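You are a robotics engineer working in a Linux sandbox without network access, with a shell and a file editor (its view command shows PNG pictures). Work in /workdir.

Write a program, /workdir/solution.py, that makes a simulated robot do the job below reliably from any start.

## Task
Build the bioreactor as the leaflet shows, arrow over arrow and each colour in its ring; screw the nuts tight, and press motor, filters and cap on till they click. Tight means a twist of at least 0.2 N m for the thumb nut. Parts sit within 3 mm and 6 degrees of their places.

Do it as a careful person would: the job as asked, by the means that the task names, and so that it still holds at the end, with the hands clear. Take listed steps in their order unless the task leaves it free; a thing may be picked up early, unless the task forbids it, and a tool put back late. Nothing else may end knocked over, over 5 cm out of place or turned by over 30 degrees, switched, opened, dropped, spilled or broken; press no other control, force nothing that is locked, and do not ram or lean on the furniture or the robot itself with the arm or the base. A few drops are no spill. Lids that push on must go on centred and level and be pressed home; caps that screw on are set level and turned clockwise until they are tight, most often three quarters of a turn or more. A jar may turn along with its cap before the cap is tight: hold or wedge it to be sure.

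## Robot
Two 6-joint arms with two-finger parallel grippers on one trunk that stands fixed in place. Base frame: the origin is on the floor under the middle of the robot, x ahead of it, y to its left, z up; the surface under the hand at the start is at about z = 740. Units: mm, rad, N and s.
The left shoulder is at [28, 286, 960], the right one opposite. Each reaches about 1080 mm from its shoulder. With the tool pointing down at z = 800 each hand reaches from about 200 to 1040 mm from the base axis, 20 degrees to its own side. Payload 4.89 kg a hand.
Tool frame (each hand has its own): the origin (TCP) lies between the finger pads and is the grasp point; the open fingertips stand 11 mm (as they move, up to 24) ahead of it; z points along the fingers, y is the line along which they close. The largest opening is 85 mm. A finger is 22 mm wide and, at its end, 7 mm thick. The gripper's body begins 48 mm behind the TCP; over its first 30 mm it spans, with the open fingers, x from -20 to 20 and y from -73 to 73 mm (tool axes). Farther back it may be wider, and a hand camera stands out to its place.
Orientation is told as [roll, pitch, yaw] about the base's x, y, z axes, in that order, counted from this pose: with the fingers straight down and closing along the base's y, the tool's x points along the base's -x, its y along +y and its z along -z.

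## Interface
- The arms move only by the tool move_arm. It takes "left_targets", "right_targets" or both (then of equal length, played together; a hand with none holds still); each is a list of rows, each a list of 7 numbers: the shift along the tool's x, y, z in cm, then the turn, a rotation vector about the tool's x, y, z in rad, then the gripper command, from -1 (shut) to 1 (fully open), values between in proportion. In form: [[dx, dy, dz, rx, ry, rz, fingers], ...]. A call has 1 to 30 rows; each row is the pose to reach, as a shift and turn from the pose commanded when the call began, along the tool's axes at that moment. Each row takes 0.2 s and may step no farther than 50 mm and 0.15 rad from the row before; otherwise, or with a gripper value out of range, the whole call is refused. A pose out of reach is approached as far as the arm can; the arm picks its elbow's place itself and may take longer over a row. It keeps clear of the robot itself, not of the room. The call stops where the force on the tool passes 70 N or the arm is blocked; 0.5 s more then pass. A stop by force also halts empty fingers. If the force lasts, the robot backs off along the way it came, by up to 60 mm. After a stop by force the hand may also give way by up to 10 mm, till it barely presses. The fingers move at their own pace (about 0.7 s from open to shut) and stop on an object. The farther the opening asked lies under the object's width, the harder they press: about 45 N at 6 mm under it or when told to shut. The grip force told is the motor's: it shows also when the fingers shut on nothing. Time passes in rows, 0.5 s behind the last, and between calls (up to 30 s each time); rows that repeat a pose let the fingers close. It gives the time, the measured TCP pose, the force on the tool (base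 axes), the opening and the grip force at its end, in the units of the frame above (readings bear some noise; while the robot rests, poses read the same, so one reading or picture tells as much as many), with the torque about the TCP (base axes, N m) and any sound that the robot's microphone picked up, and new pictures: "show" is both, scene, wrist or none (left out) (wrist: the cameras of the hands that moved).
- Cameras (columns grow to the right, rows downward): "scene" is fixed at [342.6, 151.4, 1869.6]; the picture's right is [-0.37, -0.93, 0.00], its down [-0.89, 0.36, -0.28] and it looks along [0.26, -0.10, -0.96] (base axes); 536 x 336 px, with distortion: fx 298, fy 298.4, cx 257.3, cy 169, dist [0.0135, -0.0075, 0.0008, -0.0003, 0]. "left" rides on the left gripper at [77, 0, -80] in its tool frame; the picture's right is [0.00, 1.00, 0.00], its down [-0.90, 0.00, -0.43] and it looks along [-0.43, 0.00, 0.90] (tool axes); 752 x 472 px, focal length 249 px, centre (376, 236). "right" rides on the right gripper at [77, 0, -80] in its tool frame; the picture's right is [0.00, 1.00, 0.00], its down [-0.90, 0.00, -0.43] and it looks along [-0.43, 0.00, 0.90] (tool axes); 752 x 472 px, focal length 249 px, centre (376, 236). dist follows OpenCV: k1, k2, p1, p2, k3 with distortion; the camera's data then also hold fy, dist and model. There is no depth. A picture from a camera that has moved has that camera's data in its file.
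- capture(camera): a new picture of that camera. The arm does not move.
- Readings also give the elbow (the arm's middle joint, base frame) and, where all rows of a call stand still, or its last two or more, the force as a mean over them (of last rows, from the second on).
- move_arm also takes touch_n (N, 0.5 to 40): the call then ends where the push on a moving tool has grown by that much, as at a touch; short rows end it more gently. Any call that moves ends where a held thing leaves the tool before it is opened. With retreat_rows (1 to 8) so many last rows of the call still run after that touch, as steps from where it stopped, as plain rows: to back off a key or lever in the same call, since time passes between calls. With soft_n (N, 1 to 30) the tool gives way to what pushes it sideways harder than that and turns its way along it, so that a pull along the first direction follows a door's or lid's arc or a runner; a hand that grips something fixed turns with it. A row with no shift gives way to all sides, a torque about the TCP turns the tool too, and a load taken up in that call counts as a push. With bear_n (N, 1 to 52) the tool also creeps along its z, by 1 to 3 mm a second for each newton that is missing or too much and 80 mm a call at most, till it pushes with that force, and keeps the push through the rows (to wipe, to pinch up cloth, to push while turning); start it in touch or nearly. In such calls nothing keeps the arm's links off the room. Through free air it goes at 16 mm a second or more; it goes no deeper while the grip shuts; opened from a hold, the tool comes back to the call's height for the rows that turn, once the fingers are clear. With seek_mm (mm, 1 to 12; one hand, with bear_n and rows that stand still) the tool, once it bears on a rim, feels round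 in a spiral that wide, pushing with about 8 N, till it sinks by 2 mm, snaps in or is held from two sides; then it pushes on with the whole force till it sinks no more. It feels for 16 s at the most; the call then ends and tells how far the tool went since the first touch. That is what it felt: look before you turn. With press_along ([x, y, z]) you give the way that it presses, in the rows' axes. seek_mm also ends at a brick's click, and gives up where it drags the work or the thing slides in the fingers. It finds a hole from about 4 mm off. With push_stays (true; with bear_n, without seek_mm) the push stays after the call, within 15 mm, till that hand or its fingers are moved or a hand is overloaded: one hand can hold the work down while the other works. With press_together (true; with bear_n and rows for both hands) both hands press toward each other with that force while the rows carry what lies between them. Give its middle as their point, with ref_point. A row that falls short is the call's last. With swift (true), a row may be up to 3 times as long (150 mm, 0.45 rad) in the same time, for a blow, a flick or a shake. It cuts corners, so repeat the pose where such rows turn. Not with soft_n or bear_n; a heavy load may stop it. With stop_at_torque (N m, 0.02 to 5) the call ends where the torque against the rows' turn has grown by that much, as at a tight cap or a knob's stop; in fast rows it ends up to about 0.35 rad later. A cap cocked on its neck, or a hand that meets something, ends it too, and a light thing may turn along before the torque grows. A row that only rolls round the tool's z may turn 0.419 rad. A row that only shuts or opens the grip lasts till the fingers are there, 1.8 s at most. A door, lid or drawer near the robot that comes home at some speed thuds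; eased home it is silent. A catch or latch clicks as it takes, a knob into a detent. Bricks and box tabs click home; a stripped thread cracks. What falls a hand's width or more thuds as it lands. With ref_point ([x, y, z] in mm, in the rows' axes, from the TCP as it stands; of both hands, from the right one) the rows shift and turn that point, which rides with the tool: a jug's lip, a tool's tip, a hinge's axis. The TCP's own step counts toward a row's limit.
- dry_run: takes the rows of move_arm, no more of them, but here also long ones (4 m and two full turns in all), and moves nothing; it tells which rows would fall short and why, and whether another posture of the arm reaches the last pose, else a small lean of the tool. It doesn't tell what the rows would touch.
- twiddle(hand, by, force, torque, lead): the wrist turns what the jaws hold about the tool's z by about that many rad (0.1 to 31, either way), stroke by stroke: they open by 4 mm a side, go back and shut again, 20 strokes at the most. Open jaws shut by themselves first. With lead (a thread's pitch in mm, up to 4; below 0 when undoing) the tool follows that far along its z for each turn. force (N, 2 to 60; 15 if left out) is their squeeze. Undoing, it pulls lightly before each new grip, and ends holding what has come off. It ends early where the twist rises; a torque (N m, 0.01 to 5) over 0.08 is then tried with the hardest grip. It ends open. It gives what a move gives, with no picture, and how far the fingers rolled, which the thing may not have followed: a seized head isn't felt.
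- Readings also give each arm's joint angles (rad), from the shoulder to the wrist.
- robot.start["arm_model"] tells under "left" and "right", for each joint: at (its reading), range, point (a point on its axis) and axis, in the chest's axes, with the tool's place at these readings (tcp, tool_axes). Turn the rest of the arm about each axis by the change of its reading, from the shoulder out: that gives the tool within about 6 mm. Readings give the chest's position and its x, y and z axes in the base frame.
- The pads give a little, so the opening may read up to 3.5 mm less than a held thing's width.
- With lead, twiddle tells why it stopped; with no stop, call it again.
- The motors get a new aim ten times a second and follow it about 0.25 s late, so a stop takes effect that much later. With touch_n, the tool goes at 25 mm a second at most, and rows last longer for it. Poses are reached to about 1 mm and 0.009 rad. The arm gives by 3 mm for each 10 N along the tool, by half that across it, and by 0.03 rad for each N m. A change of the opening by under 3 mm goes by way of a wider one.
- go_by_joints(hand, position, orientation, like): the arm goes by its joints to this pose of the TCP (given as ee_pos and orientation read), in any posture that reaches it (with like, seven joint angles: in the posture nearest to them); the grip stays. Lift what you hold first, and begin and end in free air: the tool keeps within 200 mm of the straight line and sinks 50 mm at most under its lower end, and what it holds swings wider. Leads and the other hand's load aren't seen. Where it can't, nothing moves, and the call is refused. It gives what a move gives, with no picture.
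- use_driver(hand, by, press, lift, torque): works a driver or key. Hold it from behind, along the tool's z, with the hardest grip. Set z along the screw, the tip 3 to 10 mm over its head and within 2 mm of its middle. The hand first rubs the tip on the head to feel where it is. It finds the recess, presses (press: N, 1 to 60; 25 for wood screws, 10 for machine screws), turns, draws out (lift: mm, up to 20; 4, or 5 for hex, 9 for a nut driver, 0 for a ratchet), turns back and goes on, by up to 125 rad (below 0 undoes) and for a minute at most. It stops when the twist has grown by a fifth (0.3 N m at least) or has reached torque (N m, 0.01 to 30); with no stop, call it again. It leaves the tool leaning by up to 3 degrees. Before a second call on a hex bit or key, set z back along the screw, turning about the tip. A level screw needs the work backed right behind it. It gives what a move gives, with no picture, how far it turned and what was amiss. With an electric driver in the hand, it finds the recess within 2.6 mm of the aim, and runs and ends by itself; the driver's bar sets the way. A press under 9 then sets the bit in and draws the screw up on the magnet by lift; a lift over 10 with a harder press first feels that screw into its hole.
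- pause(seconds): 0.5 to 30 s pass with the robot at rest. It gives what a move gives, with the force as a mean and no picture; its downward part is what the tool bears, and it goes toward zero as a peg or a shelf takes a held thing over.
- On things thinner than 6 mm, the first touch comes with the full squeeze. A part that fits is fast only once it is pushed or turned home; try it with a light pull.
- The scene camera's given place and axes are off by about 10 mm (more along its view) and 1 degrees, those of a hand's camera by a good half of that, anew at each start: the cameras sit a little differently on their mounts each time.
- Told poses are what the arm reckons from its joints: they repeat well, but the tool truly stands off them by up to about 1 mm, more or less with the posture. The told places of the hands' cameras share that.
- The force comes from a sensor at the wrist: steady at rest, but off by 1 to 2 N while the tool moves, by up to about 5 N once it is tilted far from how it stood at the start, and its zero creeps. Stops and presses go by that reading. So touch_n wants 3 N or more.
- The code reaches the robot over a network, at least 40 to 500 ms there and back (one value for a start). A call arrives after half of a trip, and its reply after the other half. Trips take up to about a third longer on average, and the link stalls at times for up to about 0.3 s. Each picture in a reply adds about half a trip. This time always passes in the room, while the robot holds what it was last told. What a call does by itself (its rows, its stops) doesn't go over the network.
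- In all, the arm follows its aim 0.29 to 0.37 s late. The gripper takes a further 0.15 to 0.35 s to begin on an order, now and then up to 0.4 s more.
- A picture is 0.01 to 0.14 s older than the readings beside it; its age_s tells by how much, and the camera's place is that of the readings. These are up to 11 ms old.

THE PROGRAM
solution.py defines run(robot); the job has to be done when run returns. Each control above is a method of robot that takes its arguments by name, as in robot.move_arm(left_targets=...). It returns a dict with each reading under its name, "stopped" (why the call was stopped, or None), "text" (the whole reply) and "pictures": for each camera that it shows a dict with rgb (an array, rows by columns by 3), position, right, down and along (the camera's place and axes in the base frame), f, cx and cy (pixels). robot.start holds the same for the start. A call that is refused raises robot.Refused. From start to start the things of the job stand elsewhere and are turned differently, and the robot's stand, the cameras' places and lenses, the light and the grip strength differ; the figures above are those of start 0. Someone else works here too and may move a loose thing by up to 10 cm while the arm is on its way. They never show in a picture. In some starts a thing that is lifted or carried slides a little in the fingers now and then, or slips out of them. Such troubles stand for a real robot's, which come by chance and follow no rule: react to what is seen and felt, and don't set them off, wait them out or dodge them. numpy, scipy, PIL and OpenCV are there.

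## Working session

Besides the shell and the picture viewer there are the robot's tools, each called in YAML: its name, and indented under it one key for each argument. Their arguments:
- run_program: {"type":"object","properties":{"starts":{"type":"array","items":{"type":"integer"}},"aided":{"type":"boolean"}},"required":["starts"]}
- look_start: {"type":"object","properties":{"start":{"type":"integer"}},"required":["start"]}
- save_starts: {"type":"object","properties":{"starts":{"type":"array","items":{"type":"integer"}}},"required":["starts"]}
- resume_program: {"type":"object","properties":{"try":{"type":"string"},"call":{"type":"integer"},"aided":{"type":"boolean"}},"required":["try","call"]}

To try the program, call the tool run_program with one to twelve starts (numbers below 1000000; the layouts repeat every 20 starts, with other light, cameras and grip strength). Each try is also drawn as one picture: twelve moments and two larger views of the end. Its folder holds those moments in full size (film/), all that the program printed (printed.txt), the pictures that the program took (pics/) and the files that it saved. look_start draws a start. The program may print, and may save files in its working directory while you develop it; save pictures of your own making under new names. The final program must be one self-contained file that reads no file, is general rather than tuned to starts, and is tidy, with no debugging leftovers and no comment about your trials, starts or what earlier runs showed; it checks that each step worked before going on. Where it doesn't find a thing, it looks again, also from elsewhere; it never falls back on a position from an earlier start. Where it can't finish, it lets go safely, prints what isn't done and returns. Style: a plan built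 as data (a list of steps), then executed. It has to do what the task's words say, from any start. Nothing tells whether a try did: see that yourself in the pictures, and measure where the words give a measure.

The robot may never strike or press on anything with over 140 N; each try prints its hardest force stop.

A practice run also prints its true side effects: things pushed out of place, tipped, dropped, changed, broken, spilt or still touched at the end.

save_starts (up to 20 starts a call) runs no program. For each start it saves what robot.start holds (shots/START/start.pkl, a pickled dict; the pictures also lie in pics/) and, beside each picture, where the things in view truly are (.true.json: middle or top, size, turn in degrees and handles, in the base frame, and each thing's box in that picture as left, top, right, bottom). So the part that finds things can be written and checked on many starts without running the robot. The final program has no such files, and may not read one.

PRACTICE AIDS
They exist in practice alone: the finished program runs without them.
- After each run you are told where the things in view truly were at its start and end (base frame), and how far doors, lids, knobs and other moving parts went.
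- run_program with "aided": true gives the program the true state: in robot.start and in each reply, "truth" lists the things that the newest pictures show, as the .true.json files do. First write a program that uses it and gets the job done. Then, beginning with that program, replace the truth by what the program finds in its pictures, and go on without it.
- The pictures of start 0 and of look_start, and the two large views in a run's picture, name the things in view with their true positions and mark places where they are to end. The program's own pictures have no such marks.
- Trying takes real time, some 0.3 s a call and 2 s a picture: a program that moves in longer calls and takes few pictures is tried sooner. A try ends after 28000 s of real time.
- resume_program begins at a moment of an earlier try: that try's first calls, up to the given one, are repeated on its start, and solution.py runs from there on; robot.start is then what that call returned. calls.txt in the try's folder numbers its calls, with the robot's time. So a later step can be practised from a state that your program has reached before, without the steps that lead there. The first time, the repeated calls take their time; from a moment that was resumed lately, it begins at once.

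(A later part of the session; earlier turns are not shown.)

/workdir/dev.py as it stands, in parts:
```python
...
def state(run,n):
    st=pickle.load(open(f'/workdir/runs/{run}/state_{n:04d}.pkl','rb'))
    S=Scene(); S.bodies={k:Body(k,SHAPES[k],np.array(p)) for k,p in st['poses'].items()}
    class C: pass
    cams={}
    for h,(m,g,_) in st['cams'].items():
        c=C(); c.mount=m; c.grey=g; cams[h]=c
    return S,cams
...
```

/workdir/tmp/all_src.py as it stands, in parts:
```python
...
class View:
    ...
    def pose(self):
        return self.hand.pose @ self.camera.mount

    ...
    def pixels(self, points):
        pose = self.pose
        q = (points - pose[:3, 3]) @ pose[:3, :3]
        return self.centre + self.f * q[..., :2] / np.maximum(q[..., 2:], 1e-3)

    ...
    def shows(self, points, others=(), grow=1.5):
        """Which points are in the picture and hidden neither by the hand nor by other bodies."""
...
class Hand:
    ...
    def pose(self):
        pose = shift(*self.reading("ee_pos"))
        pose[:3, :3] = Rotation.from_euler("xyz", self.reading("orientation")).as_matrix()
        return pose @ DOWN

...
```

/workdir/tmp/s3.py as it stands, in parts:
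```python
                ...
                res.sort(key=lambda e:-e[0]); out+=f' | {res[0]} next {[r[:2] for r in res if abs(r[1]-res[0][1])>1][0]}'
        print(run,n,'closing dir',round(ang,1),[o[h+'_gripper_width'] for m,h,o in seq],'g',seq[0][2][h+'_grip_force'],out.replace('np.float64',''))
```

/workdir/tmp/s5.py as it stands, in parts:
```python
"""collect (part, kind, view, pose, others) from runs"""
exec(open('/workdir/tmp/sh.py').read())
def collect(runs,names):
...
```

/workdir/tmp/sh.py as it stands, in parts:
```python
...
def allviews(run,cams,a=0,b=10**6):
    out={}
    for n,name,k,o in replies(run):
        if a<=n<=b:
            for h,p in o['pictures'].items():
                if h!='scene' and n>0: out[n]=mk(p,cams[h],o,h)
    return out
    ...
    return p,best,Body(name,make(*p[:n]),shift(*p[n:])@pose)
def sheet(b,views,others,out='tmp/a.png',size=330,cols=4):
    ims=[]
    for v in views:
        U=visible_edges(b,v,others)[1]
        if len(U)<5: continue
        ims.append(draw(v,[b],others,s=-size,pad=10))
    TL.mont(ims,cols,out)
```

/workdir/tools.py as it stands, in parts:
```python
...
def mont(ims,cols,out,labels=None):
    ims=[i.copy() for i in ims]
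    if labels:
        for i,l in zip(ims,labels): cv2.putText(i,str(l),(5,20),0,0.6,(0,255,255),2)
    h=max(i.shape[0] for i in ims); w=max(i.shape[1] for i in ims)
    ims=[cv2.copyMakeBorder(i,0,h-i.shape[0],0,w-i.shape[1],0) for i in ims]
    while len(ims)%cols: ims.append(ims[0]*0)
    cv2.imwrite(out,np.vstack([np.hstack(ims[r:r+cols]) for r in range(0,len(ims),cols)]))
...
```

```bash
cd /workdir; ./lg 015_start11 "step vessel" "step gasket" | head -70; ./lg 015_start11 "step motor"
```

```text
 >> step vessel left 1.7 pitch 14
#40 l P -> t=177.9 p=[449.3,543.7,887.3] o=[-0.246,0.007,0.346] F=[0.5,0.1,-0.3] Tz=0.0 w=38.4 g=0.0
 >> refit vessel 0.07 [ 0.08 0.06 -0. ] 0.3491
 >> PRINT vessel: the vessel is not where it was
#41 l P -> t=179.9 p=[449.1,543.7,942.1] o=[-0.246,0.007,0.346] F=[1.2,-0.2,-0.9] Tz=-0.03 w=38.4 g=0.0
 >> STATE 41 survey cpu 40 wall 243
 >> confirm sparger 0.42 [-0. 0.2 0. ]
 >> locate vessel [(0.39), (0.77)] [491.6 558.6 740. ] 0
 >> locate stirrer [(0.38), (0.43)] [707.1 -0.1 892.5] 88
 >> locate sparger [(0.57)] [ 677.4 -381.8 764. ] 0
 >> locate stirrer [(0.43), (0.42)] [ 670.5 -179.5 740. ] 0
 >> locate stirrer [(0.42), (0.75)] [ 669.8 -182.2 750.8] 1
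 >> STATE 81 vessel cpu 64 wall 422
 >> step vessel left 1.6 pitch 14
#82 l P -> t=345.2 p=[450.2,594.9,886.8] o=[-0.248,-0.002,0.871] F=[-0.6,-0.2,0.5] Tz=0.04 w=38.1 g=0.1
 >> refit vessel 0.55 [-0.33 0.38 -0. ] 0.8727
#83 l P touch_n=5 -> t=348.8 p=[448.8,594.3,822.4] o=[-0.248,-0.002,0.871] F=[-0.2,-0.4,0.2] Tz=0.03 w=38.1 g=0.0
 >> refit vessel 0.62 [-0.31 0.12 -0. ] 0.8727
#84 l -> t=350.2 p=[448.8,594.3,822.5] o=[-0.246,-0.002,0.871] F=[0.2,-0.2,0.7] Tz=-0.02 w=11.6 g=39.6
#85 l -> t=351.7 p=[448.3,594.2,847.9] o=[-0.253,-0.002,0.871] F=[0.0,-0.4,-4.4] Tz=0.01 w=11.6 g=40.0
#86 l P -> t=357.8 p=[683.9,100.2,878.7] o=[-0.25,-0.002,-0.189] F=[0.1,0.0,-3.7] Tz=-0.01 w=11.2 g=40.6
 >> in hand | 0.39 [-0.1 0. -0.1] [ 1. -1. 0.] | 0.55 [0.1 0.9 2.4] [-3. 0. -0.] | 0.46 [0.1 0.9 2.4] [-3. -1. 0.]
 >> refit stand 0.53 [ 0.3 0.9 -0. ] -0.0011
#87 l P -> t=359.3 p=[683.3,101.0,874.0] o=[-0.251,0.002,-0.178] F=[0.1,-0.2,-4.2] Tz=-0.02 w=11.2 g=39.6
 >> in hand | 0.72 [ 0.1 0. -0. ] [-0. -0. 0.] | 0.67 [ 0.1 0.2 -0.1] [-2. -0. 0.] | 0.60 [-0.2 0.1 -0.1] [-2. -4. 1.]
 >> refit stand 0.53 [-0.16 -0.06 -0. ] 0.0018
#88 l touch_n=5 -> t=360.9 p=[683.8,101.2,871.2] o=[-0.258,-0.002,-0.187] F=[0.5,-0.7,-3.8] Tz=-0.03 w=11.2 g=40.0
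#89 l touch_n=5 -> t=361.9 p=[683.5,100.5,869.2] o=[-0.251,-0.002,-0.189] F=[0.6,-0.2,-3.4] Tz=-0.03 w=11.2 g=39.2
#90 l touch_n=5 -> t=365.9 p=[684.8,100.3,847.6] o=[-0.257,-0.002,-0.187] F=[0.0,-0.3,-1.9] Tz=0.01 w=11.2 g=40.2 STOP=17 touch
 >> lowered [ 1.12 -0.4 -1.2 ] [-0.004 0.001 -0.002]
#91 l -> t=367.4 p=[683.6,100.5,847.8] o=[-0.257,-0.002,-0.187] F=[0.2,0.1,0.0] Tz=0.0 w=32.3 g=0.1
#92 l P -> t=369.3 p=[684.1,100.2,902.5] o=[-0.257,-0.002,-0.187] F=[0.8,-0.1,-1.1] Tz=-0.03 w=32.3 g=0.1
 >> refit stand 0.61 [ 0.05 -0.02 -0. ] -0.0005
 >> refit vessel 0.7 [-0.43 0.06 -0. ] -0.0
 >> STATE 92 gasket cpu 66 wall 475
 >> step motor left 2.0 pitch 0
#181 l P -> t=627.7 p=[522.6,30.6,848.9] o=[-0.004,0.0,-0.522] F=[0.7,0.4,0.5] Tz=0.0 w=44.5 g=0.1
 >> refit motor 0.76 [0.26 0.33 0. ] -0.5236
#182 l P touch_n=5 -> t=631.1 p=[523.4,31.1,792.1] o=[0.005,0.0,-0.521] F=[0.9,-0.3,0.7] Tz=0.01 w=44.5 g=0.1
 >> refit motor 0.75 [0.3 0.27 0. ] -0.5236
#183 l -> t=632.9 p=[523.7,31.1,792.4] o=[0.005,-0.002,-0.524] F=[0.2,0.5,-0.1] Tz=0.01 w=31.6 g=39.5
#184 l -> t=634.2 p=[523.8,30.9,816.9] o=[0.005,0.0,-0.524] F=[0.6,0.1,-1.9] Tz=-0.01 w=31.6 g=39.6
#185 l P -> t=638.1 p=[675.5,46.4,981.1] o=[-0.003,0.004,0.164] F=[0.7,0.3,-1.1] Tz=0.01 w=31.6 g=39.7
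 >> in hand | 0.78 [ 0.3 -0. 0.2] [1. 0. 0.] | 0.73 [ 0.2 -0.2 0.5] [6. 1. 0.] | 0.63 [ 0.6 -0.4 0.5] [ 9. 13. -1.]
 >> refit head plate 0.76 [-0.87 0.4 -0. ] -0.0027
 >> refit stirrer 0.65 [-0.29 -0.2 -0. ] 0.0
#186 l P -> t=639.9 p=[674.7,47.2,972.5] o=[0.004,-0.004,0.164] F=[0.2,-0.3,-1.1] Tz=-0.01 w=31.6 g=39.9
 >> in hand | 0.65 [ 0.1 -0. 0. ] [1. 0. 0.] | 0.61 [ 0.1 -0.3 0.1] [8. 1. 0.] | 0.53 [ 0.3 -0.4 0.1] [11. 7. 0.]
 >> refit head plate 0.72 [ 0.02 0.07 -0. ] -0.0016
 >> refit stirrer 0.64 [-0.13 0.07 -0. ] -0.0
#187 l touch_n=5 -> t=641.8 p=[674.1,46.4,969.3] o=[0.004,-0.004,0.164] F=[0.2,0.4,-1.2] Tz=0.0 w=31.6 g=40.0
#188 l touch_n=5 -> t=642.9 p=[674.5,46.9,968.2] o=[-0.003,0.004,0.164] F=[0.1,0.2,-1.7] Tz=0.0 w=31.6 g=39.6
#189 l touch_n=5 -> t=646.2 p=[674.5,47.0,955.5] o=[0.001,-0.003,0.164] F=[0.1,0.1,-1.5] Tz=0.0 w=31.6 g=39.5 STOP=14 touch ['heard: snap']
 >> lowered [0.26 0.08 0.18] [ 0. -0.002 -0. ]
#190 l -> t=647.5 p=[673.7,47.7,956.2] o=[0.001,-0.002,0.164] F=[0.4,0.1,0.2] Tz=0.01 w=37.7 g=0.0
#191 l P -> t=649.4 p=[674.1,47.1,1010.9] o=[0.001,-0.003,0.164] F=[0.5,0.1,-0.3] Tz=-0.02 w=37.7 g=0.1
 >> STATE 191 cap cpu 95 wall 927
 >> step cap right 11.1 pitch 6
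#193 r P -> t=660.2 p=[465.8,-288.8,818.9] o=[-0.002,-0.105,0.002] F=[0.0,-0.1,0.4] Tz=0.04 w=27.2 g=0.0
 >> refit cap 0.78 [ 0.99 -0.08 0. ] -0.0
#194 r P touch_n=5 -> t=662.6 p=[467.2,-289.4,780.5] o=[-0.002,-0.105,0.002] F=[-0.2,0.1,0.2] Tz=0.04 w=27.2 g=0.1
 >> refit cap 0.69 [ 0.87 -0.12 0. ] -0.0
#195 r -> t=664.0 p=[467.3,-289.4,780.6] o=[-0.002,-0.105,0.002] F=[0.2,0.0,0.7] Tz=0.03 w=15.0 g=39.7
#196 r -> t=665.3 p=[466.8,-289.2,805.4] o=[-0.002,-0.105,0.002] F=[0.1,-0.4,-0.1] Tz=0.02 w=15.0 g=39.0
#197 r -> t=672.5 p=[708.4,24.7,962.3] o=[-0.002,-0.106,2.431] F=[-0.3,-0.4,0.5] Tz=0.01 w=15.0 g=39.8
#198 r P -> t=673.4 p=[708.5,24.9,956.1] o=[-0.002,-0.106,2.431] F=[0.2,0.0,0.6] Tz=0.03 w=15.0 g=40.0
 >> in hand | 0.55 [ 0. -0.1 0. ] [ 0. -0. -0.] | 0.50 [ 0.1 -0.1 0.1] [ 1. -0. -0.] | 0.40 [-0.1 -0.1 0.3] [ 3. -2. -0.]
 >> refit head plate 0.76 [ 0.79 -0.57 -0. ] 0.0049
 >> refit sampling pipe 0.65 [ 0.43 -0.47 -0. ] -0.0
#199 r P -> t=674.9 p=[709.2,24.3,946.8] o=[-0.002,-0.106,2.431] F=[-0.1,-0.1,0.3] Tz=0.02 w=15.0 g=39.4
 >> in hand | 0.52 [ 0. -0. 0.] [ 0. -0. -0.] | 0.46 [-0. -0.1 0.2] [ 1. -0. -0.] | 0.38 [-0. -0.1 -0.1] [ 5. -12. -0.]
 >> refit head plate 0.76 [-0.33 0.15 -0. ] -0.0019
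 >> refit sampling pipe 0.69 [-0.12 0.02 0. ] 0.0
#200 r touch_n=5 -> t=676.5 p=[709.0,25.9,944.4] o=[-0.002,-0.107,2.44] F=[-0.1,-0.4,0.6] Tz=0.0 w=15.0 g=39.6
#201 r touch_n=5 -> t=677.6 p=[708.2,24.7,941.4] o=[0.0,-0.107,2.44] F=[0.3,-0.2,0.4] Tz=0.0 w=15.0 g=39.9
#202 r touch_n=5 -> t=681.0 p=[708.7,25.7,930.8] o=[0.007,-0.098,2.43] F=[0.1,-0.2,1.5] Tz=0.02 w=15.0 g=39.7 STOP=14 touch
 >> lowered [0.03 0.6 1.29] [-0.01 -0.001 -0.004]
#203 r bear_n=8 -> t=682.7 p=[708.9,25.8,930.6] o=[0.005,-0.098,2.432] F=[-0.8,-0.4,8.3] Tz=0.03 w=15.0 g=39.6
#204 r bear_n=14 -> t=684.4 p=[708.6,25.6,929.3] o=[0.003,-0.098,2.432] F=[-2.2,-1.4,13.9] Tz=0.01 w=15.0 g=39.6 ['heard: snap']
#205 r -> t=686.3 p=[708.7,25.6,929.4] o=[0.003,-0.098,2.432] F=[-0.2,-0.1,0.5] Tz=0.01 w=21.1 g=0.0
#206 r P -> t=688.2 p=[708.6,25.8,977.1] o=[0.003,-0.098,2.432] F=[-0.4,-0.2,0.3] Tz=-0.01 w=21.1 g=0.1
 >> STATE 206 air filter cpu 98 wall 986
 >> step air filter left 8.1 pitch 6
#207 r -> t=696.4 p=[439.3,-560.5,1060.2] o=[-0.002,0.0,-0.176] F=[0.3,-0.1,0.1] Tz=0.01 w=84.7 g=0.1
#208 l P -> t=703.3 p=[524.0,-294.1,827.0] o=[-0.002,-0.105,-0.867] F=[0.1,-0.2,0.1] Tz=0.01 w=18.4 g=0.1
 >> refit air filter 0.89 [-0.44 -0.15 0. ] -0.8727
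#209 l P touch_n=5 -> t=705.7 p=[522.4,-294.2,787.8] o=[-0.001,-0.104,-0.876] F=[0.6,-0.3,0.5] Tz=0.01 w=18.4 g=0.0
 >> refit air filter 0.76 [-0.7 0.16 0. ] -0.8727
#210 l -> t=707.1 p=[522.4,-294.2,787.9] o=[-0.001,-0.104,-0.876] F=[1.0,-0.4,0.2] Tz=0.0 w=6.5 g=39.1
#211 l -> t=708.4 p=[522.4,-294.1,812.8] o=[-0.001,-0.104,-0.876] F=[0.3,0.2,-0.5] Tz=-0.01 w=6.5 g=38.3
#212 l P -> t=714.5 p=[675.4,85.0,964.2] o=[0.0,-0.103,-1.408] F=[0.5,0.4,-0.1] Tz=0.01 w=6.1 g=38.9
 >> in hand | 0.60 [0. 0.2 0. ] [-0. 0. 0.] | 0.54 [0.1 0. 1.6] [-0. -0. 0.] | 0.59 [-2.2 0.3 1.1] [ -5. -92. 1.]
 >> refit head plate 0.71 [-0.49 -0.13 -0. ] -0.0033
 >> refit sparger 0.49 [-0.11 0.52 -0. ] 0.0
#213 l P -> t=716.3 p=[674.1,85.6,953.6] o=[0.0,-0.101,-1.417] F=[0.6,0.1,0.5] Tz=0.01 w=6.1 g=38.0
 >> in hand | 0.57 [0. 0.1 0. ] [-0. 0. 0.] | 0.57 [ 0.1 -0.1 1.5] [-0. 0. 0.] | 0.63 [-1.5 0. 1.1] [ -0. -63. 0.]
 >> refit head plate 0.71 [-0.14 0.18 -0. ] 0.0002
 >> refit sparger 0.52 [-0.13 0.26 -0. ] 0.0
#214 l touch_n=5 -> t=718.0 p=[674.2,85.8,953.0] o=[0.002,-0.046,-1.408] F=[0.7,-0.6,0.6] Tz=0.0 w=6.1 g=38.3
#215 l touch_n=5 -> t=719.1 p=[674.9,85.2,949.7] o=[-0.005,-0.04,-1.417] F=[0.5,0.0,0.3] Tz=0.0 w=6.1 g=38.8
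#216 l touch_n=5 -> t=722.4 p=[673.8,84.5,937.7] o=[0.005,-0.042,-1.41] F=[0.2,-0.7,1.9] Tz=0.0 w=6.1 g=38.6 STOP=14 touch ['heard: snap']
 >> lowered [-0.46 -0.71 -0.24] [ 0. -0.005 0.003]
#217 l -> t=723.7 p=[673.8,84.5,937.7] o=[0.004,-0.042,-1.41] F=[0.5,0.2,-0.2] Tz=0.01 w=11.9 g=0.0
#218 l P -> t=725.6 p=[673.6,84.9,992.0] o=[0.004,-0.042,-1.41] F=[0.5,0.0,0.1] Tz=0.0 w=11.9 g=0.0
 >> STATE 218 exhaust filter cpu 103 wall 1036
 >> step exhaust filter right 4.1 pitch 0
#220 r P -> t=735.4 p=[822.7,-370.8,827.5] o=[-0.002,0.0,-0.176] F=[0.5,-0.2,0.9] Tz=0.01 w=18.4 g=0.1
 >> refit exhaust filter 0.87 [ 0.29 -0.46 0. ] -0.1745
#221 r P touch_n=5 -> t=738.0 p=[822.9,-372.3,787.7] o=[-0.002,0.002,-0.176] F=[0.2,-0.6,0.8] Tz=0.02 w=18.4 g=0.1
 >> refit exhaust filter 0.72 [ 0.36 -0.75 0. ] -0.1745
#222 r -> t=739.4 p=[822.9,-372.3,787.7] o=[-0.002,0.002,-0.176] F=[0.2,-0.4,0.5] Tz=0.01 w=6.5 g=38.8
#223 r -> t=740.7 p=[823.0,-372.5,811.9] o=[-0.002,0.0,-0.176] F=[0.0,-0.4,0.1] Tz=0.01 w=6.5 g=38.1
#224 r P -> t=745.8 p=[705.9,64.2,995.0] o=[0.005,-0.001,0.513] F=[0.1,-0.3,0.4] Tz=0.02 w=6.5 g=38.8
 >> in hand | 0.80 [ 0.1 -0. 0. ] [0. 0. 0.] | 0.77 [ 0. -0.1 0.7] [ 1. -0. 0.] | 0.67 [-0.5 -0.1 0.7] [ 2. -19. 1.]
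 >> refit head plate 0.78 [ 0.99 0.41 -0. ] 0.0069
 >> refit condenser 0.68 [ 0.01 -0.45 -0. ] -0.0
#225 r P -> t=747.9 p=[709.3,65.1,981.8] o=[-0.002,-0.003,0.513] F=[-0.2,-0.2,0.5] Tz=0.0 w=6.5 g=38.7
 >> in hand | 0.83 [ 0.1 -0. 0. ] [ 0. -0. 0.] | 0.77 [ 0. -0.1 0.5] [ 0. -0. 0.] | 0.68 [-0.5 -0.1 0.5] [ 2. -22. 0.]
 >> refit head plate 0.78 [-0.2 -0.15 -0. ] 0.0
 >> refit condenser 0.71 [0.01 0.13 0. ] 0.0
#226 r touch_n=5 -> t=749.5 p=[708.6,65.6,980.8] o=[0.002,0.009,0.513] F=[0.2,-0.4,0.1] Tz=0.0 w=6.5 g=38.3
#227 r touch_n=5 -> t=750.6 p=[708.7,65.4,977.9] o=[-0.002,-0.004,0.522] F=[0.5,-0.3,0.4] Tz=0.01 w=6.5 g=38.0
#228 r touch_n=5 -> t=753.9 p=[708.8,65.6,966.8] o=[0.002,0.009,0.513] F=[0.1,-0.2,0.7] Tz=0.01 w=6.5 g=38.1 STOP=14 touch ['heard: snap']
 >> lowered [0.07 0.03 1.02] [-0.002 0.007 -0.003]
#229 r -> t=755.2 p=[708.7,65.7,966.8] o=[0.002,0.009,0.513] F=[0.0,-0.3,0.4] Tz=0.02 w=12.9 g=0.0
#230 r P -> t=757.1 p=[708.6,65.7,1021.3] o=[0.002,0.007,0.513] F=[-0.1,-0.4,0.0] Tz=0.0 w=12.9 g=0.0
#231 r -> t=762.3 p=[439.8,-560.6,1059.8] o=[0.002,0.0,-0.167] F=[0.1,0.1,-0.1] Tz=0.0 w=84.7 g=0.0
 >> PRINT The bioreactor is built.
 >> END wall 1081
```

View /workdir/runs/015_start11/film.png

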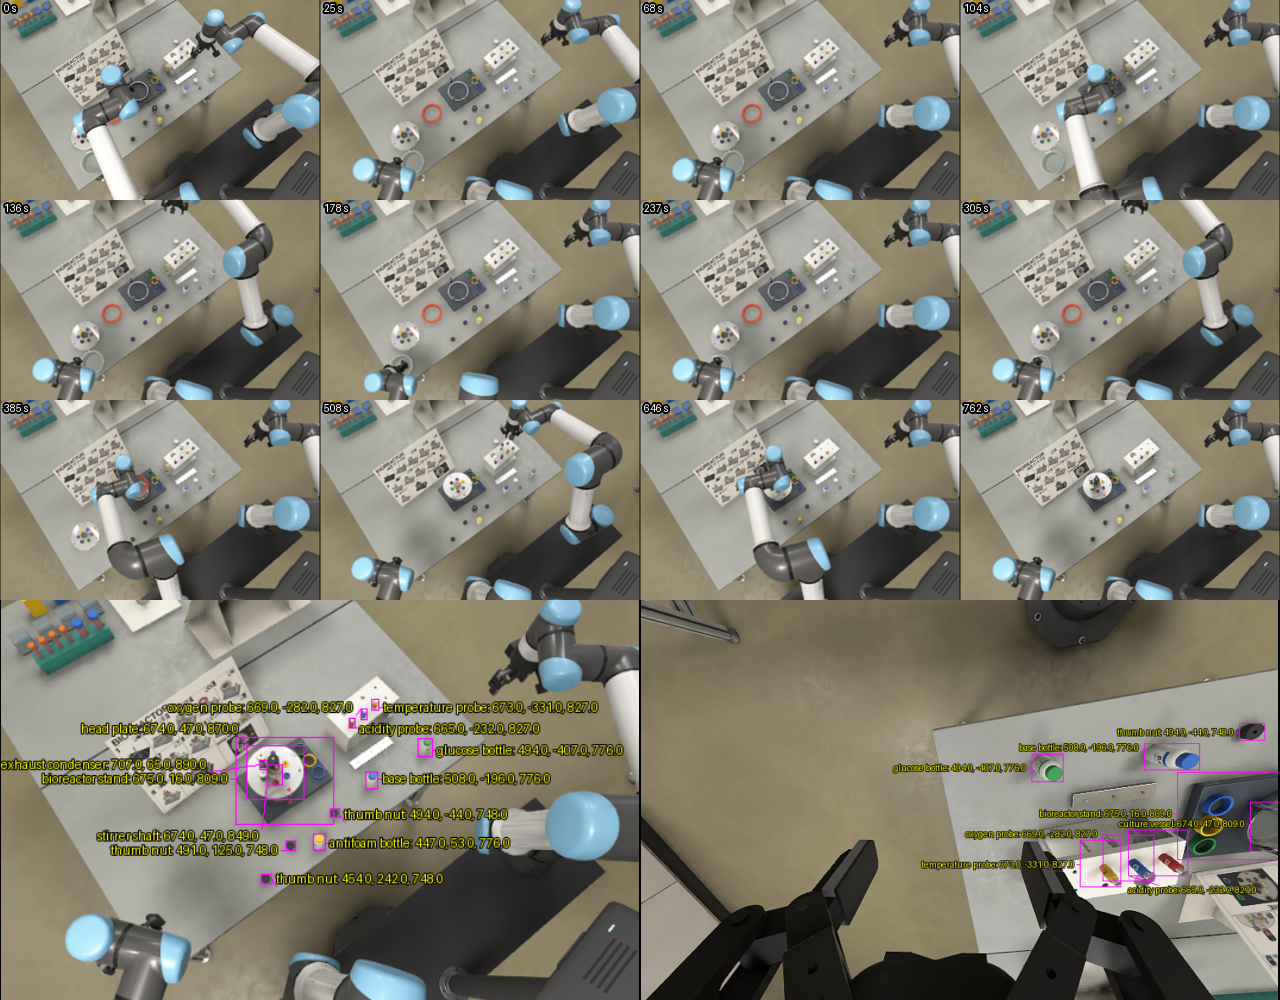

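```bash
cd /workdir && ./lg 015_start4 | grep -v "^#.*w=8[45]" | head -150 | cut -c1-170
```

```text
 >> locate stand [(0.69)] [757.5 4.9 740. ] 0
 >> locate rack [(0.77)] [ 815.8 -229.5 740. ] 0
 >> locate leaflet [(0.65)] [964.1 304.6 740. ] 0
 >> locate head plate [(0.14), (0.69)] [791.4 420.6 740. ] 0
 >> locate strip [(0.67)] [ 685.8 -214.9 740. ] 0
 >> locate vessel [(0.31), (0.73)] [579.8 548.7 740. ] 0
 >> locate gasket [(0.96)] [598.4 306.8 740. ] 0
 >> locate stirrer [(0.2), (0.66)] [ 760.4 -148.9 759.3] 84
 >> locate temperature probe [(0.76)] [ 791.6 -254.9 768. ] 0
 >> locate oxygen probe [(0.7)] [ 791.6 -205. 768. ] 0
 >> locate acidity probe [(0.77)] [ 791.5 -155.1 768. ] 0
 >> locate condenser [(0.64)] [ 839.9 -249.8 832. ] 0
 >> locate sampling pipe [(0.67)] [ 839.4 -304.8 776. ] 0
 >> locate sparger [(0.63)] [ 791.7 -305.1 764. ] 0
 >> locate green bottle [(0.15), (0.69)] [ 957.8 -350.2 740. ] 0
 >> locate yellow bottle [(0.22), (0.74)] [ 629.4 -239.4 740. ] 0
 >> locate blue bottle [(0.23), (0.74)] [ 612.6 -100.6 740. ] 0
 >> locate motor [(0.73)] [595.1 -44.2 740. ] 0
 >> locate nut 1 [(0.87)] [731.4 257.5 740. ] 0
 >> locate nut 2 [(0.88)] [533.4 42.9 740. ] 0
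 >> locate nut 3 [(0.89)] [618.2 54.4 740. ] 0
 >> locate cap [(0.57)] [ 662.7 -354.4 740. ] 0
 >> locate exhaust filter [(0.81)] [ 548.4 -175.9 740. ] 0
 >> locate air filter [(0.79)] [ 588.8 -355.7 740. ] 0
 >> STATE 13 vessel cpu 23 wall 95
 >> step vessel left 1.7 pitch 14
#14 l P -> t=71.9 p=[598.6,496.5,885.9] o=[0.242,0.0,0.344] F=[1.4,-1.1,0.9] Tz=0.01 w=37.8 g=0.1
 >> refit vessel 0.7 [ 0.34 -0.15 0. ] 0.3491
#15 l P touch_n=5 -> t=75.5 p=[599.4,495.9,823.2] o=[0.251,0.002,0.352] F=[1.1,-1.3,1.0] Tz=-0.02 w=37.8 g=0.0
 >> refit vessel 0.62 [ 0.16 -0.22 0. ] 0.3491
#16 l -> t=77.0 p=[599.4,496.1,823.4] o=[0.251,0.002,0.352] F=[1.1,-0.7,1.2] Tz=-0.02 w=11.7 g=21.0
#17 l -> t=78.4 p=[598.6,495.9,848.2] o=[0.256,0.007,0.352] F=[0.9,-0.9,-3.2] Tz=-0.03 w=11.7 g=20.9
#18 l P -> t=84.6 p=[733.1,-44.0,881.5] o=[0.253,0.002,-0.487] F=[1.1,-0.4,-3.8] Tz=0.04 w=11.7 g=21.2
 >> in hand | 0.61 [-0.1 -0.5 0.1] [ 2. -0. -0.] | 0.59 [-0.2 -0.5 0.4] [ 3. -0. -0.] | 0.46 [-0.1 -0.4 0.4] [2. 0. 0.]
 >> refit stand 0.45 [-0.23 0.03 -0. ] 0.0005
#19 l P -> t=86.4 p=[730.9,-44.0,872.3] o=[0.255,-0.001,-0.487] F=[0.3,-1.0,-3.4] Tz=0.02 w=11.7 g=21.1
 >> in hand | 0.70 [-0.2 -0.1 0. ] [ 0. -1. -0.] | 0.65 [-0.2 -0. 0.2] [-0. -0. -0.] | 0.53 [-0.3 -0.1 0.2] [ 0. -2. -1.]
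 >> refit stand 0.42 [ 0. 0.4 -0. ] -0.0007
#20 l touch_n=5 -> t=88.1 p=[731.5,-42.9,869.9] o=[0.248,-0.004,-0.496] F=[0.4,-0.7,-3.2] Tz=0.02 w=11.7 g=21.4
#21 l touch_n=5 -> t=89.2 p=[730.9,-43.7,867.8] o=[0.258,0.009,-0.487] F=[0.7,-0.7,-3.2] Tz=0.03 w=11.7 g=20.7
#22 l touch_n=5 -> t=93.1 p=[731.6,-43.4,847.6] o=[0.251,0.002,-0.496] F=[1.0,-0.6,-1.9] Tz=0.01 w=11.7 g=20.4 STOP=16 touch
 >> lowered [ 0.32 -0.06 0.12] [-0.002 -0. -0.006]
#23 l -> t=94.5 p=[731.7,-43.4,847.8] o=[0.251,0.002,-0.496] F=[0.5,-0.7,0.3] Tz=0.0 w=33.1 g=0.0
#24 l P -> t=96.4 p=[731.8,-42.5,902.7] o=[0.251,0.002,-0.496] F=[0.7,-1.0,-0.5] Tz=0.03 w=32.8 g=0.0
 >> refit stand 0.54 [-0.14 -0.25 -0. ] 0.0006
 >> refit vessel 0.67 [ 0.72 -0.33 0. ] 0.0
 >> STATE 24 gasket cpu 25 wall 152
 >> step gasket left 10.7 pitch 0
#25 l P -> t=104.2 p=[596.5,250.8,808.6] o=[-0.003,-0.002,0.002] F=[-0.1,-0.3,0.3] Tz=-0.02 w=26.9 g=0.0
 >> refit gasket 0.73 [-0.05 0.11 -0. ] -0.0
#26 l P touch_n=5 -> t=106.8 p=[598.6,252.8,771.6] o=[0.005,0.004,0.002] F=[-0.6,-0.5,0.0] Tz=-0.01 w=26.9 g=0.1
 >> refit gasket 0.66 [ 0.17 0.06 -0. ] 0.0
#27 l -> t=108.3 p=[598.7,252.7,771.7] o=[0.003,0.004,0.002] F=[-0.1,-0.2,0.3] Tz=-0.02 w=16.0 g=20.6
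#28 l -> t=109.7 p=[598.3,252.8,796.7] o=[0.003,0.004,0.002] F=[0.0,-0.3,-0.2] Tz=-0.04 w=16.0 g=20.8
#29 l P -> t=114.2 p=[732.3,-43.3,901.4] o=[-0.002,0.0,-0.488] F=[-0.3,-0.2,-0.3] Tz=-0.02 w=15.6 g=20.9
 >> in hand | 0.65 [ 0.1 -0.8 0.4] [ 3. -0. 0.] | 0.57 [-0. -0.3 1.3] [-8. -1. -0.] | 0.49 [ 0.1 -0.4 1. ] [-0. -7. 0.]
 >> refit stand 0.57 [-0.31 -0.01 -0. ] -0.0001
 >> refit vessel 0.52 [ 0.09 -0.07 0. ] 0.0
#30 l P -> t=116.3 p=[732.1,-42.6,893.2] o=[0.002,0.008,-0.489] F=[-0.1,-0.7,-0.4] Tz=0.0 w=15.6 g=20.6
 >> in hand | 0.66 [ 0. -0. 0.] [-0. -0. -0.] | 0.61 [-0. 0. 0.3] [-4. -0. -0.] | 0.51 [-0. 0.1 0.3] [-5. -1. -0.]
 >> refit stand 0.56 [ 0.43 -0.03 -0. ] -0.0002
 >> refit vessel 0.77 [-0.18 -0.01 -0. ] -0.0
#31 l touch_n=5 -> t=118.3 p=[733.5,-42.7,891.1] o=[0.01,0.004,-0.498] F=[-0.3,-0.8,-0.4] Tz=-0.03 w=15.6 g=20.4
#32 l touch_n=5 -> t=119.5 p=[732.3,-42.4,888.3] o=[-0.003,0.0,-0.489] F=[0.1,-0.1,0.0] Tz=-0.03 w=15.6 g=20.6
#33 l touch_n=5 -> t=122.9 p=[732.7,-43.0,877.7] o=[0.0,0.004,-0.489] F=[0.0,-0.5,0.5] Tz=-0.02 w=15.6 g=21.0 STOP=13 touch
 >> lowered [ 0.01 -0.24 0.87] [-0.003 0.001 0.002]
#34 l -> t=124.3 p=[732.7,-43.0,877.7] o=[0.0,0.004,-0.489] F=[-0.6,-0.4,0.4] Tz=-0.02 w=21.8 g=0.0
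#35 l P -> t=126.3 p=[732.7,-43.2,932.6] o=[0.004,0.009,-0.489] F=[-0.1,-0.1,-0.1] Tz=-0.04 w=21.8 g=0.2
 >> refit stand 0.59 [ 0.1 -0.12 -0. ] 0.0018
 >> refit vessel 0.0 [0. 0. 0.] 0.0
 >> refit gasket 0.7 [ 0.13 -0.31 0. ] -0.0
 >> STATE 35 head plate cpu 30 wall 197
 >> step head plate left 2.6 pitch 0
#36 l P -> t=131.1 p=[791.9,420.5,819.5] o=[-0.002,-0.002,-0.22] F=[-0.4,-0.7,0.2] Tz=-0.01 w=55.0 g=0.0
 >> refit head plate 0.59 [ 0.38 0.88 -0. ] -0.0013
#37 l P touch_n=5 -> t=133.9 p=[791.3,421.4,776.0] o=[-0.001,-0.002,-0.211] F=[-0.5,-0.6,0.3] Tz=0.01 w=55.0 g=0.1
 >> refit head plate 0.49 [ 0.33 1.04 -0. ] -0.0031
#38 l -> t=136.1 p=[791.2,421.6,775.7] o=[0.0,-0.002,-0.209] F=[-0.8,-0.1,0.3] Tz=0.0 w=42.5 g=20.5
#39 l -> t=137.4 p=[791.8,421.5,800.1] o=[-0.001,0.0,-0.209] F=[-0.5,-0.2,-4.2] Tz=-0.04 w=42.5 g=21.0
#40 l P -> t=142.2 p=[757.6,5.0,929.5] o=[0.004,-0.002,-0.396] F=[-0.3,-0.4,-3.5] Tz=-0.02 w=42.5 g=20.4
 >> in hand | 0.53 [-0.1 -0. 0.1] [-0. 0. -0.] | 0.52 [-0.3 -0. 1. ] [-0. 0. -2.] | 0.42 [-0.3 -0. 1. ] [ 0. 0. -2.]
 >> refit stand 0.68 [ 1.44 -0.56 -0. ] 0.0003
#41 l P -> t=144.7 p=[758.4,3.9,919.6] o=[0.004,-0.002,-0.396] F=[-0.1,-0.4,-3.5] Tz=-0.02 w=42.5 g=20.7
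 >> in hand | 0.59 [-0.1 -0. 0.2] [ 0. 0. -0.] | 0.56 [-0.2 0. 0.9] [-1. 0. -2.] | 0.46 [-0.2 0. 0.9] [-0. 0. -2.]
 >> refit stand 0.68 [-0.03 -0.32 -0. ] 0.0002
#42 l touch_n=5 -> t=147.1 p=[758.1,4.9,918.2] o=[-0.008,-0.004,-0.405] F=[-0.4,-0.3,-4.0] Tz=-0.02 w=42.5 g=20.9
#43 l touch_n=5 -> t=148.2 p=[758.9,3.6,916.2] o=[0.003,-0.002,-0.396] F=[-0.2,-0.2,-4.0] Tz=-0.01 w=42.5 g=20.8
#44 l touch_n=5 -> t=150.4 p=[757.6,4.4,910.9] o=[0.0,0.002,-0.4] F=[-0.6,0.4,-3.0] Tz=-0.12 w=42.5 g=20.8 STOP=7 touch
 >> lowered [-0.77 0.13 17.56] [ 0.002 0.004 -0.001]
#45 l bear_n=2.5 -> t=157.2 p=[757.6,4.6,895.1] o=[-0.004,-0.003,-0.399] F=[-1.2,0.3,-2.3] Tz=-0.03 w=42.5 g=21.1
#46 l touch_n=5 -> t=158.4 p=[757.7,4.6,894.1] o=[0.003,0.0,-0.4] F=[-0.5,0.4,-2.8] Tz=-0.04 w=42.5 g=20.3 STOP=3 touch
 >> lowered [-0.67 0.33 0.76] [ 0.004 0.001 -0.001]
#47 l -> t=160.0 p=[758.3,3.7,893.9] o=[0.003,0.0,-0.4] F=[-0.8,-0.1,-0.1] Tz=-0.03 w=48.4 g=0.1
#48 l P -> t=162.0 p=[758.3,3.8,949.1] o=[0.003,0.0,-0.4] F=[-0.1,-0.3,0.4] Tz=-0.05 w=48.4 g=0.1
 >> refit stand 0.52 [-0.3 0.13 -0. ] -0.0004
 >> refit head plate 0.66 [-0.63 0.39 -0. ] -0.002
 >> STATE 48 stirrer cpu 34 wall 250
 >> PRINT stirrer: no hand can bring the stirrer to its place
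#49 l P -> t=167.3 p=[758.4,3.8,1004.2] o=[0.003,0.0,-0.4] F=[-0.2,-0.5,0.0] Tz=-0.05 w=48.4 g=0.1
 >> STATE 49 survey cpu 37 wall 257
 >> locate stirrer [(0.22), (0.11), (0.3)] [ 668.2 -165.5 864.1] 172
 >> locate stirrer [(0.22), (0.04), (0.29)] [ 650.5 -126.9 864.3] 163
 >> locate stirrer [(0.22), (0.18), (0.31)] [ 651.2 -112.6 861.5] 155
 >> STATE 89 stirrer cpu 62 wall 442
 >> PRINT stirrer: the stirrer is nowhere to be seen
 >> STATE 89 survey cpu 62 wall 442
 >> locate stirrer [(0.2), (0.18), (0.27)] [ 599.5 -116.4 827.4] 125
 >> locate stirrer [(0.22), (0.16), (0.33)] [ 647.4 -145.2 865.6] 168
 >> locate stirrer [(0.22), (0.18), (0.28)] [ 672.4 -113.9 861.8] 157
 >> STATE 129 stirrer cpu 87 wall 643
 >> PRINT stirrer: the stirrer is nowhere to be seen
 >> STATE 129 survey cpu 87 wall 643
 >> locate stirrer [(0.2), (0.19), (0.32)] [ 604.1 -143.6 840.3] 136
 >> locate stirrer [(0.22), (0.16), (0.35)] [ 655.1 -136.9 866.7] 169
 >> locate stirrer [(0.22), (0.19), (0.3)] [ 656.1 -115.6 865.3] 158
 >> STATE 169 stirrer cpu 114 wall 812
 >> PRINT stirrer: the stirrer is nowhere to be seen
 >> STATE 169 survey cpu 114 wall 812
 >> locate stirrer [(0.2), (0.16), (0.33)] [ 600.7 -155. 842.5] 136
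 >> locate stirrer [(0.23), (0.18), (0.33)] [ 649.1 -137.9 864.8] 167
 >> locate stirrer [(0.22), (0.18), (0.31)] [ 633. -109.4 854.7] 146
 >> STATE 209 stirrer cpu 141 wall 993
 >> PRINT stirrer: the stirrer is nowhere to be seen
 >> STATE 209 survey cpu 141 wall 993
 >> locate stirrer [(0.2), (0.17), (0.33)] [ 612.8 -156.9 852.6] 145
 >> locate stirrer [(0.22), (0.17), (0.32)] [ 650. -133.3 863.8] 165
 >> locate stirrer [(0.22), (0.17), (0.29)] [ 633.6 -107.5 853.3] 145
 >> STATE 249 stirrer cpu 168 wall 1177
 >> PRINT stirrer: the stirrer is nowhere to be seen
 >> PRINT Not done: set stirrer, set temperature probe, set oxygen probe, set acidity probe, set sampling pipe, set sparger, set condenser, click motor, click cap, click 
 >> END wall 1183
```

```bash
cd /workdir && grep -n "locate\|PRINT\|STATE\|step \|relay\|refit air" runs/015_start12/calls.log | sed 's/np.float64//g' | cut -c1-150; grep -n "locate\|PRINT\|STATE" runs/015_start16/calls.log | sed 's/np.float64//g' | cut -c1-150;
```

```text
14:   >> locate stand [(0.71)] [609.6 -55.  740. ] 0
15:   >> locate rack [(0.78)] [ 669.2 -352.6  740. ] 0
16:   >> locate leaflet [(0.53)] [774.5 144.  740. ] 0
17:   >> locate head plate [(0.13), (0.71)] [669.1 227.6 740. ] 0
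18:   >> locate strip [(0.83)] [ 468.9 -376.6  740. ] 0
19:   >> locate vessel [(0.31), (0.77)] [477.5 352.5 740. ] 0
20:   >> locate gasket [(0.88)] [476.6 159.3 740. ] 0
21:   >> locate stirrer [(0.71)] [ 789.3 -427.6  740. ] 0
22:   >> locate temperature probe [(0.79)] [ 643.1 -375.7  768. ] 0
23:   >> locate oxygen probe [(0.76)] [ 647.8 -325.7  768. ] 0
24:   >> locate acidity probe [(0.86)] [ 652.5 -276.2  768. ] 0
25:   >> locate condenser [(0.59)] [ 691.3 -374.9  832. ] 0
26:   >> locate sampling pipe [(0.63)] [ 686.3 -430.   776. ] 0
27:   >> locate sparger [(0.62)] [ 638.5 -425.4  764. ] 0
28:   >> locate green bottle [(0.27), (0.72)] [ 709.4 -503.6  740. ] 0
29:   >> locate yellow bottle [(0.32), (0.76)] [ 477.7 -195.8  740. ] 0
30:   >> locate blue bottle [(0.23), (0.72)] [468.5 -42.8 740. ] 0
31:   >> locate motor [(0.79)] [ 522.6 -596.3  740. ] 0
32:   >> locate nut 1 [(0.88)] [ 750.9 -121.2  740. ] 0
33:   >> locate nut 2 [(0.88)] [ 417.6 -233.8  740. ] 0
34:   >> locate nut 3 [(0.92)] [ 479.6 -135.9  740. ] 0
35:   >> locate cap [(0.57)] [ 573.  -349.1  740. ] 0
36:   >> locate exhaust filter [(0.82)] [ 535.8 -510.9  740. ] 0
37:   >> locate air filter [(0.43), (0.41)] [ 505.2 -337.4  740. ] 0
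51:   >> locate air filter [(0.43), (0.13)] [ 502.3 -338.2  740. ] 0
65:   >> locate air filter [(0.44), (0.2)] [ 502.3 -338.2  740. ] 0
66:   >> STATE 39 vessel cpu 36 wall 231
67:   >> step vessel left 1.6 pitch 14
88:   >> STATE 50 gasket cpu 39 wall 278
89:   >> step gasket right 10.6 pitch 0
114:   >> STATE 62 head plate cpu 45 wall 333
115:   >> step head plate left 2.4 pitch 0
137:   >> STATE 74 stirrer cpu 49 wall 383
138:   >> step stirrer right 4.2 pitch 0
161:   >> STATE 87 sampling pipe cpu 51 wall 440
162:   >> step sampling pipe right 9.2 pitch 0
183:   >> STATE 98 sparger cpu 54 wall 497
184:   >> step sparger right 8.9 pitch 0
206:   >> STATE 110 condenser cpu 56 wall 560
207:   >> step condenser right 3.0 pitch 0
228:   >> STATE 121 motor cpu 58 wall 606
229:   >> step motor right 1.5 pitch 0
250:   >> STATE 132 cap cpu 60 wall 648
251:   >> step cap right 11.7 pitch 6
275:   >> STATE 145 air filter cpu 63 wall 695
276:   >> PRINT air filter: the air filter is nowhere to be seen
278:   >> STATE 146 survey cpu 63 wall 697
306:   >> locate air filter [(0.22), (0.4), (0.2)] [ 504.5 -336.2  740. ] 0
320:   >> locate air filter [(0.17), (0.43), (0.14)] [ 502.1 -338.5  740. ] 0
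334:   >> locate air filter [(0.21), (0.47), (0.08)] [ 502.1 -338.4  740. ] 0
335:   >> STATE 185 air filter cpu 85 wall 865
336:   >> step air filter right 8.0 pitch 0
339:   >>   refit air filter 0.44 [1.33 0.85 0.  ] 0.0
341:   >>   refit air filter 0.27 [2.56 2.11 0.  ] 0.0
342:   >> PRINT air filter: the air filter is not where it was
344:   >> STATE 189 survey cpu 88 wall 887
372:   >> locate air filter [(0.21), (0.42), (0.35)] [ 503.7 -337.3  740. ] 0
386:   >> locate air filter [(0.2), (0.4), (0.14)] [ 503.2 -337.3  740. ] 0
400:   >> locate air filter [(0.2), (0.41), (0.09)] [ 503.4 -337.4  740. ] 0
401:   >> STATE 228 air filter cpu 111 wall 1065
402:   >> PRINT air filter: the air filter is nowhere to be seen
403:   >> STATE 228 survey cpu 111 wall 1065
432:   >> locate air filter [(0.17), (0.44), (0.33)] [ 505.  -337.8  740. ] 0
446:   >> locate air filter [(0.2), (0.42), (0.14)] [ 502.4 -337.9  740. ] 0
460:   >> locate air filter [(0.2), (0.45), (0.12)] [ 502.2 -338.1  740. ] 0
461:   >> STATE 268 air filter cpu 134 wall 1253
462:   >> step air filter right 7.9 pitch 0
465:   >>   refit air filter 0.42 [1.39 0.48 0.  ] -0.0
467:   >>   refit air filter 0.24 [2.38 1.56 0.  ] -0.0
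468:   >> PRINT air filter: the air filter is not where it was
470:   >> STATE 272 survey cpu 136 wall 1276
498:   >> locate air filter [(0.21), (0.42), (0.33)] [ 503.8 -337.3  740. ] 0
512:   >> locate air filter [(0.17), (0.41), (0.23)] [ 503.6 -337.4  740. ] 0
526:   >> locate air filter [(0.22), (0.41), (0.16)] [ 503.6 -337.5  740. ] 0
527:   >> STATE 311 air filter cpu 158 wall 1451
528:   >> PRINT air filter: the air filter is nowhere to be seen
529:   >> STATE 311 survey cpu 158 wall 1451
558:   >> locate air filter [(0.21), (0.43), (0.2)] [ 505.1 -337.6  740. ] 0
14:   >> locate stand [(0.71)] [818.4 -23.2 740. ] 0
15:   >> locate rack [(0.74)] [ 859.7 -332.3  740. ] 0
16:   >> locate leaflet [(0.62)] [1001.7  179.6  740. ] 0
17:   >> locate head plate [(0.19), (0.72)] [839.6 261.9 740. ] 0
18:   >> locate strip [(0.73)] [ 735.2 -315.3  740. ] 0
19:   >> locate vessel [(0.37), (0.83)] [655.4 374.6 740. ] 0
20:   >> locate gasket [(0.94)] [643.8 193.9 740. ] 0
21:   >> locate stirrer [(0.65)] [ 752.5 -499.9  740. ] 0
22:   >> locate temperature probe [(0.8)] [ 832.4 -354.1  768. ] 0
23:   >> locate oxygen probe [(0.68)] [ 838.1 -304.5  768. ] 0
24:   >> locate acidity probe [(0.76)] [ 844.  -254.9  768. ] 0
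25:   >> locate condenser [(0.6)] [ 881.2 -355.   832. ] 0
26:   >> locate sampling pipe [(0.61)] [ 874.4 -409.2  776. ] 0
27:   >> locate sparger [(0.59)] [ 826.8 -403.8  764. ] 0
28:   >> locate green bottle [(0.16), (0.64)] [ 655.5 -187.5  740. ] 0
29:   >> locate yellow bottle [(0.24), (0.68)] [ 667. -246.  740.] 0
30:   >> locate blue bottle [(0.25), (0.71)] [ 661.7 -114.8  740. ] 0
31:   >> locate motor [(0.74)] [ 631.6 -311.4  740. ] 0
32:   >> locate nut 1 [(0.88)] [ 578.4 -222.9  740. ] 0
33:   >> locate nut 2 [(0.8)] [952.   66.3 740. ] 0
34:   >> locate nut 3 [(0.87)] [685.7 -39.  740. ] 0
35:   >> locate cap [(0.51), (0.6)] [ 606.2 -156.4  772.1] 176
36:   >> locate exhaust filter [(0.78)] [ 619.8 -419.6  740. ] 0
37:   >> locate air filter [(0.76)] [1026.6 -340.7  740. ] 0
38:   >> STATE 13 vessel cpu 23 wall 98
60:   >> STATE 24 gasket cpu 26 wall 156
86:   >> STATE 36 head plate cpu 31 wall 203
109:   >> STATE 48 stirrer cpu 34 wall 252
133:   >> STATE 61 sampling pipe cpu 37 wall 300
156:   >> STATE 73 sparger cpu 40 wall 347
179:   >> STATE 85 condenser cpu 44 wall 401
203:   >> STATE 97 motor cpu 46 wall 508
225:   >> STATE 108 cap cpu 49 wall 554
231:   >> PRINT cap: the cap is not where it was
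233:   >> STATE 111 survey cpu 70 wall 602
262:   >> locate cap [(0.26), (0.65)] [ 606.5 -155.3  740. ] 0
263:   >> STATE 124 cap cpu 74 wall 651
288:   >> STATE 138 air filter cpu 79 wall 702
310:   >> STATE 149 exhaust filter cpu 82 wall 736
333:   >> PRINT The bioreactor is built.
```

```bash
cd /workdir && cat > tmp/v5.py <<'E'
"""v5 RUN STATE x,y,z size [from to] : nearest raw crops round a point"""
exec(open('/workdir/tmp/sh.py').read())
run,n=sys.argv[1],int(sys.argv[2]); P=np.array(eval(sys.argv[3]),float); size=float(sys.argv[4])
a,b=(int(sys.argv[5]),int(sys.argv[6])) if len(sys.argv)>5 else (0,10**6)
S,cams=state(run,n); V=allviews(run,cams,a,b)
vs=sorted([(np.linalg.norm(v.eye-P),k,v) for k,v in V.items() if v.shows(P[None])[0]],key=first)
ims=[];eyes=[]
for d,k,v in vs:
    if any(np.linalg.norm(v.eye-e)<25 for e in eyes): continue
    eyes.append(v.eye)
    uv=v.pixels(P); r=int(size*v.f/((P-v.eye)@v.pose[:3,2]))+4
    im=cv2.getRectSubPix(np.ascontiguousarray(v.rgb[...,::-1]),(2*r,2*r),tuple(map(float,uv)))
    im=cv2.resize((255*(im/255.)**0.8).astype(np.uint8),(380,380),interpolation=cv2.INTER_CUBIC); cv2.putText(im,f'{k} d{d:.0f}',(5,20),0,0.6,(0,255,255),2); ims.append(im)
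    if len(ims)==8: break
TL.mont(ims,4,sys.argv[7] if len(sys.argv)>7 else 'tmp/a.png')
E
python3 tmp/v5.py 015_start12 39 503,-337,755 40 0 280 tmp/a.png; python3 tmp/v5.py 015_start4 13 696,-152,765 100 0 130 tmp/b.png; grep -A12 "locate air filter" runs/015_start12/calls.log | tail -22 | cut -c1-200
```

```text
#307 l show=wrist n=13 [-34.59,-28.43,0,0,0,1.39,1.0] -> t=1211.1 p=[830.3,340.7,1059.6] o=[0.003,0.005,-1.224] F=[0.0,-0.2,-1.2] T=[0.01,-0.01,-0.01] w=85.2 g=0.1
#308 l show=wrist n=12 [-23.91,-7.61,-0.18,0,-0.01,1.22,1.0] -> t=1214.8 p=[841.4,89.5,1060.4] o=[0.005,-0.002,-2.44] F=[0.6,-0.5,-0.9] T=[0.08,0.09,-0.02] w=85.2 g=0.0
#309 l show=wrist n=15 [-20.46,-14.75,2.01,0,0.01,-1.57,1.0] -> t=1219.1 p=[590.2,70.0,1040.6] o=[0.0,0.002,-0.867] F=[0.3,-0.8,-1.1] T=[0.11,0.02,-0.01] w=85.2 g=0.0
#310 l show=wrist n=15 [6.27,15.79,0.07,0,0,-1.57,1.0] -> t=1223.4 p=[670.6,219.6,1039.9] o=[0.002,0.003,0.695] F=[-0.1,-0.9,-1.2] T=[0.13,-0.03,-0.02] w=85.2 g=0.0
--
   >> locate air filter [np.float64(0.22), np.float64(0.41), np.float64(0.16)] [ 503.6 -337.5  740. ] 0
   >> STATE 311 air filter cpu 158 wall 1451
   >> PRINT air filter: the air filter is nowhere to be seen
   >> STATE 311 survey cpu 158 wall 1451
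#312 r show=wrist n=1 [0,0,0,0,0,0,1.0] -> t=1234.9 p=[440.4,-559.7,1059.3] o=[0.004,-0.007,-0.171] F=[-0.3,0.5,0.3] T=[-0.05,-0.03,-0.03] w=84.8 g=0.1
#313 l  n=11 [21.7,2.63,-2.04,0,0,-0.87,1.0] -> t=1238.3 p=[440.7,559.8,1060.3] o=[0.005,0.001,0.171] F=[0.6,-0.6,-1.3] T=[0.09,0.07,-0.03] w=85.2 g=0.1
#314 r show=wrist n=12 [-1.2,39.75,2.1,0,0.01,-0.17,1.0] -> t=1241.8 p=[520.8,-170.1,1039.9] o=[-0.002,0.002,-0.002] F=[-0.5,0.3,0.3] T=[-0.02,-0.07,-0.02] w=84.8 g=0.1
#315 r show=wrist n=15 [-25.92,-1.94,-2.06,0,0,-1.4,1.0] -> t=1246.0 p=[779.6,-189.7,1060.1] o=[0.0,-0.004,1.396] F=[-0.7,0.0,0.2] T=[-0.02,-0.08,-0.01] w=84.8 g=0.0
#316 r show=wrist n=14 [17.53,-10.24,2.94,0,0,-1.22,1.0] -> t=1250.0 p=[850.2,-380.4,1029.9] o=[0.001,-0.004,2.618] F=[0.1,0.7,0.3] T=[-0.08,0.02,-0.03] w=84.8 g=0.0
#317 r show=wrist n=23 [-2.74,7.31,-0.99,0.01,0,2.62,1.0] -> t=1255.8 p=[789.9,-430.1,1039.4] o=[-0.002,-0.002,0.0] F=[0.4,0.3,0.0] T=[0.0,0.06,-0.01] w=84.8 g=0.1
#318 r show=wrist n=16 [16.99,15.01,-0.12,0,0,1.57,1.0] -> t=1260.3 p=[620.1,-279.9,1040.2] o=[0.002,0.002,-1.568] F=[-0.1,0.5,0.5] T=[-0.05,-0.01,-0.02] w=84.8 g=0.2
#319 r show=wrist n=13 [-19.98,-10.07,-0.04,0,0,-1.31,1.0] -> t=1264.2 p=[519.4,-479.5,1040.5] o=[-0.002,0.002,-0.263] F=[-0.3,1.1,0.4] T=[-0.13,-0.02,-0.02] w=84.8 g=0.1
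#320 r  n=7 [5.58,-9.84,-1.92,0,0,-0.09,1.0] -> t=1266.8 p=[439.4,-560.2,1059.7] o=[0.001,-0.002,-0.176] F=[0.2,0.9,0.9] T=[-0.09,0.05,-0.02] w=84.8 g=0.0
--
   >> locate air filter [np.float64(0.21), np.float64(0.43), np.float64(0.2)] [ 505.1 -337.6  740. ] 0
   >> WATCHDOG
   >> END wall 1509
```

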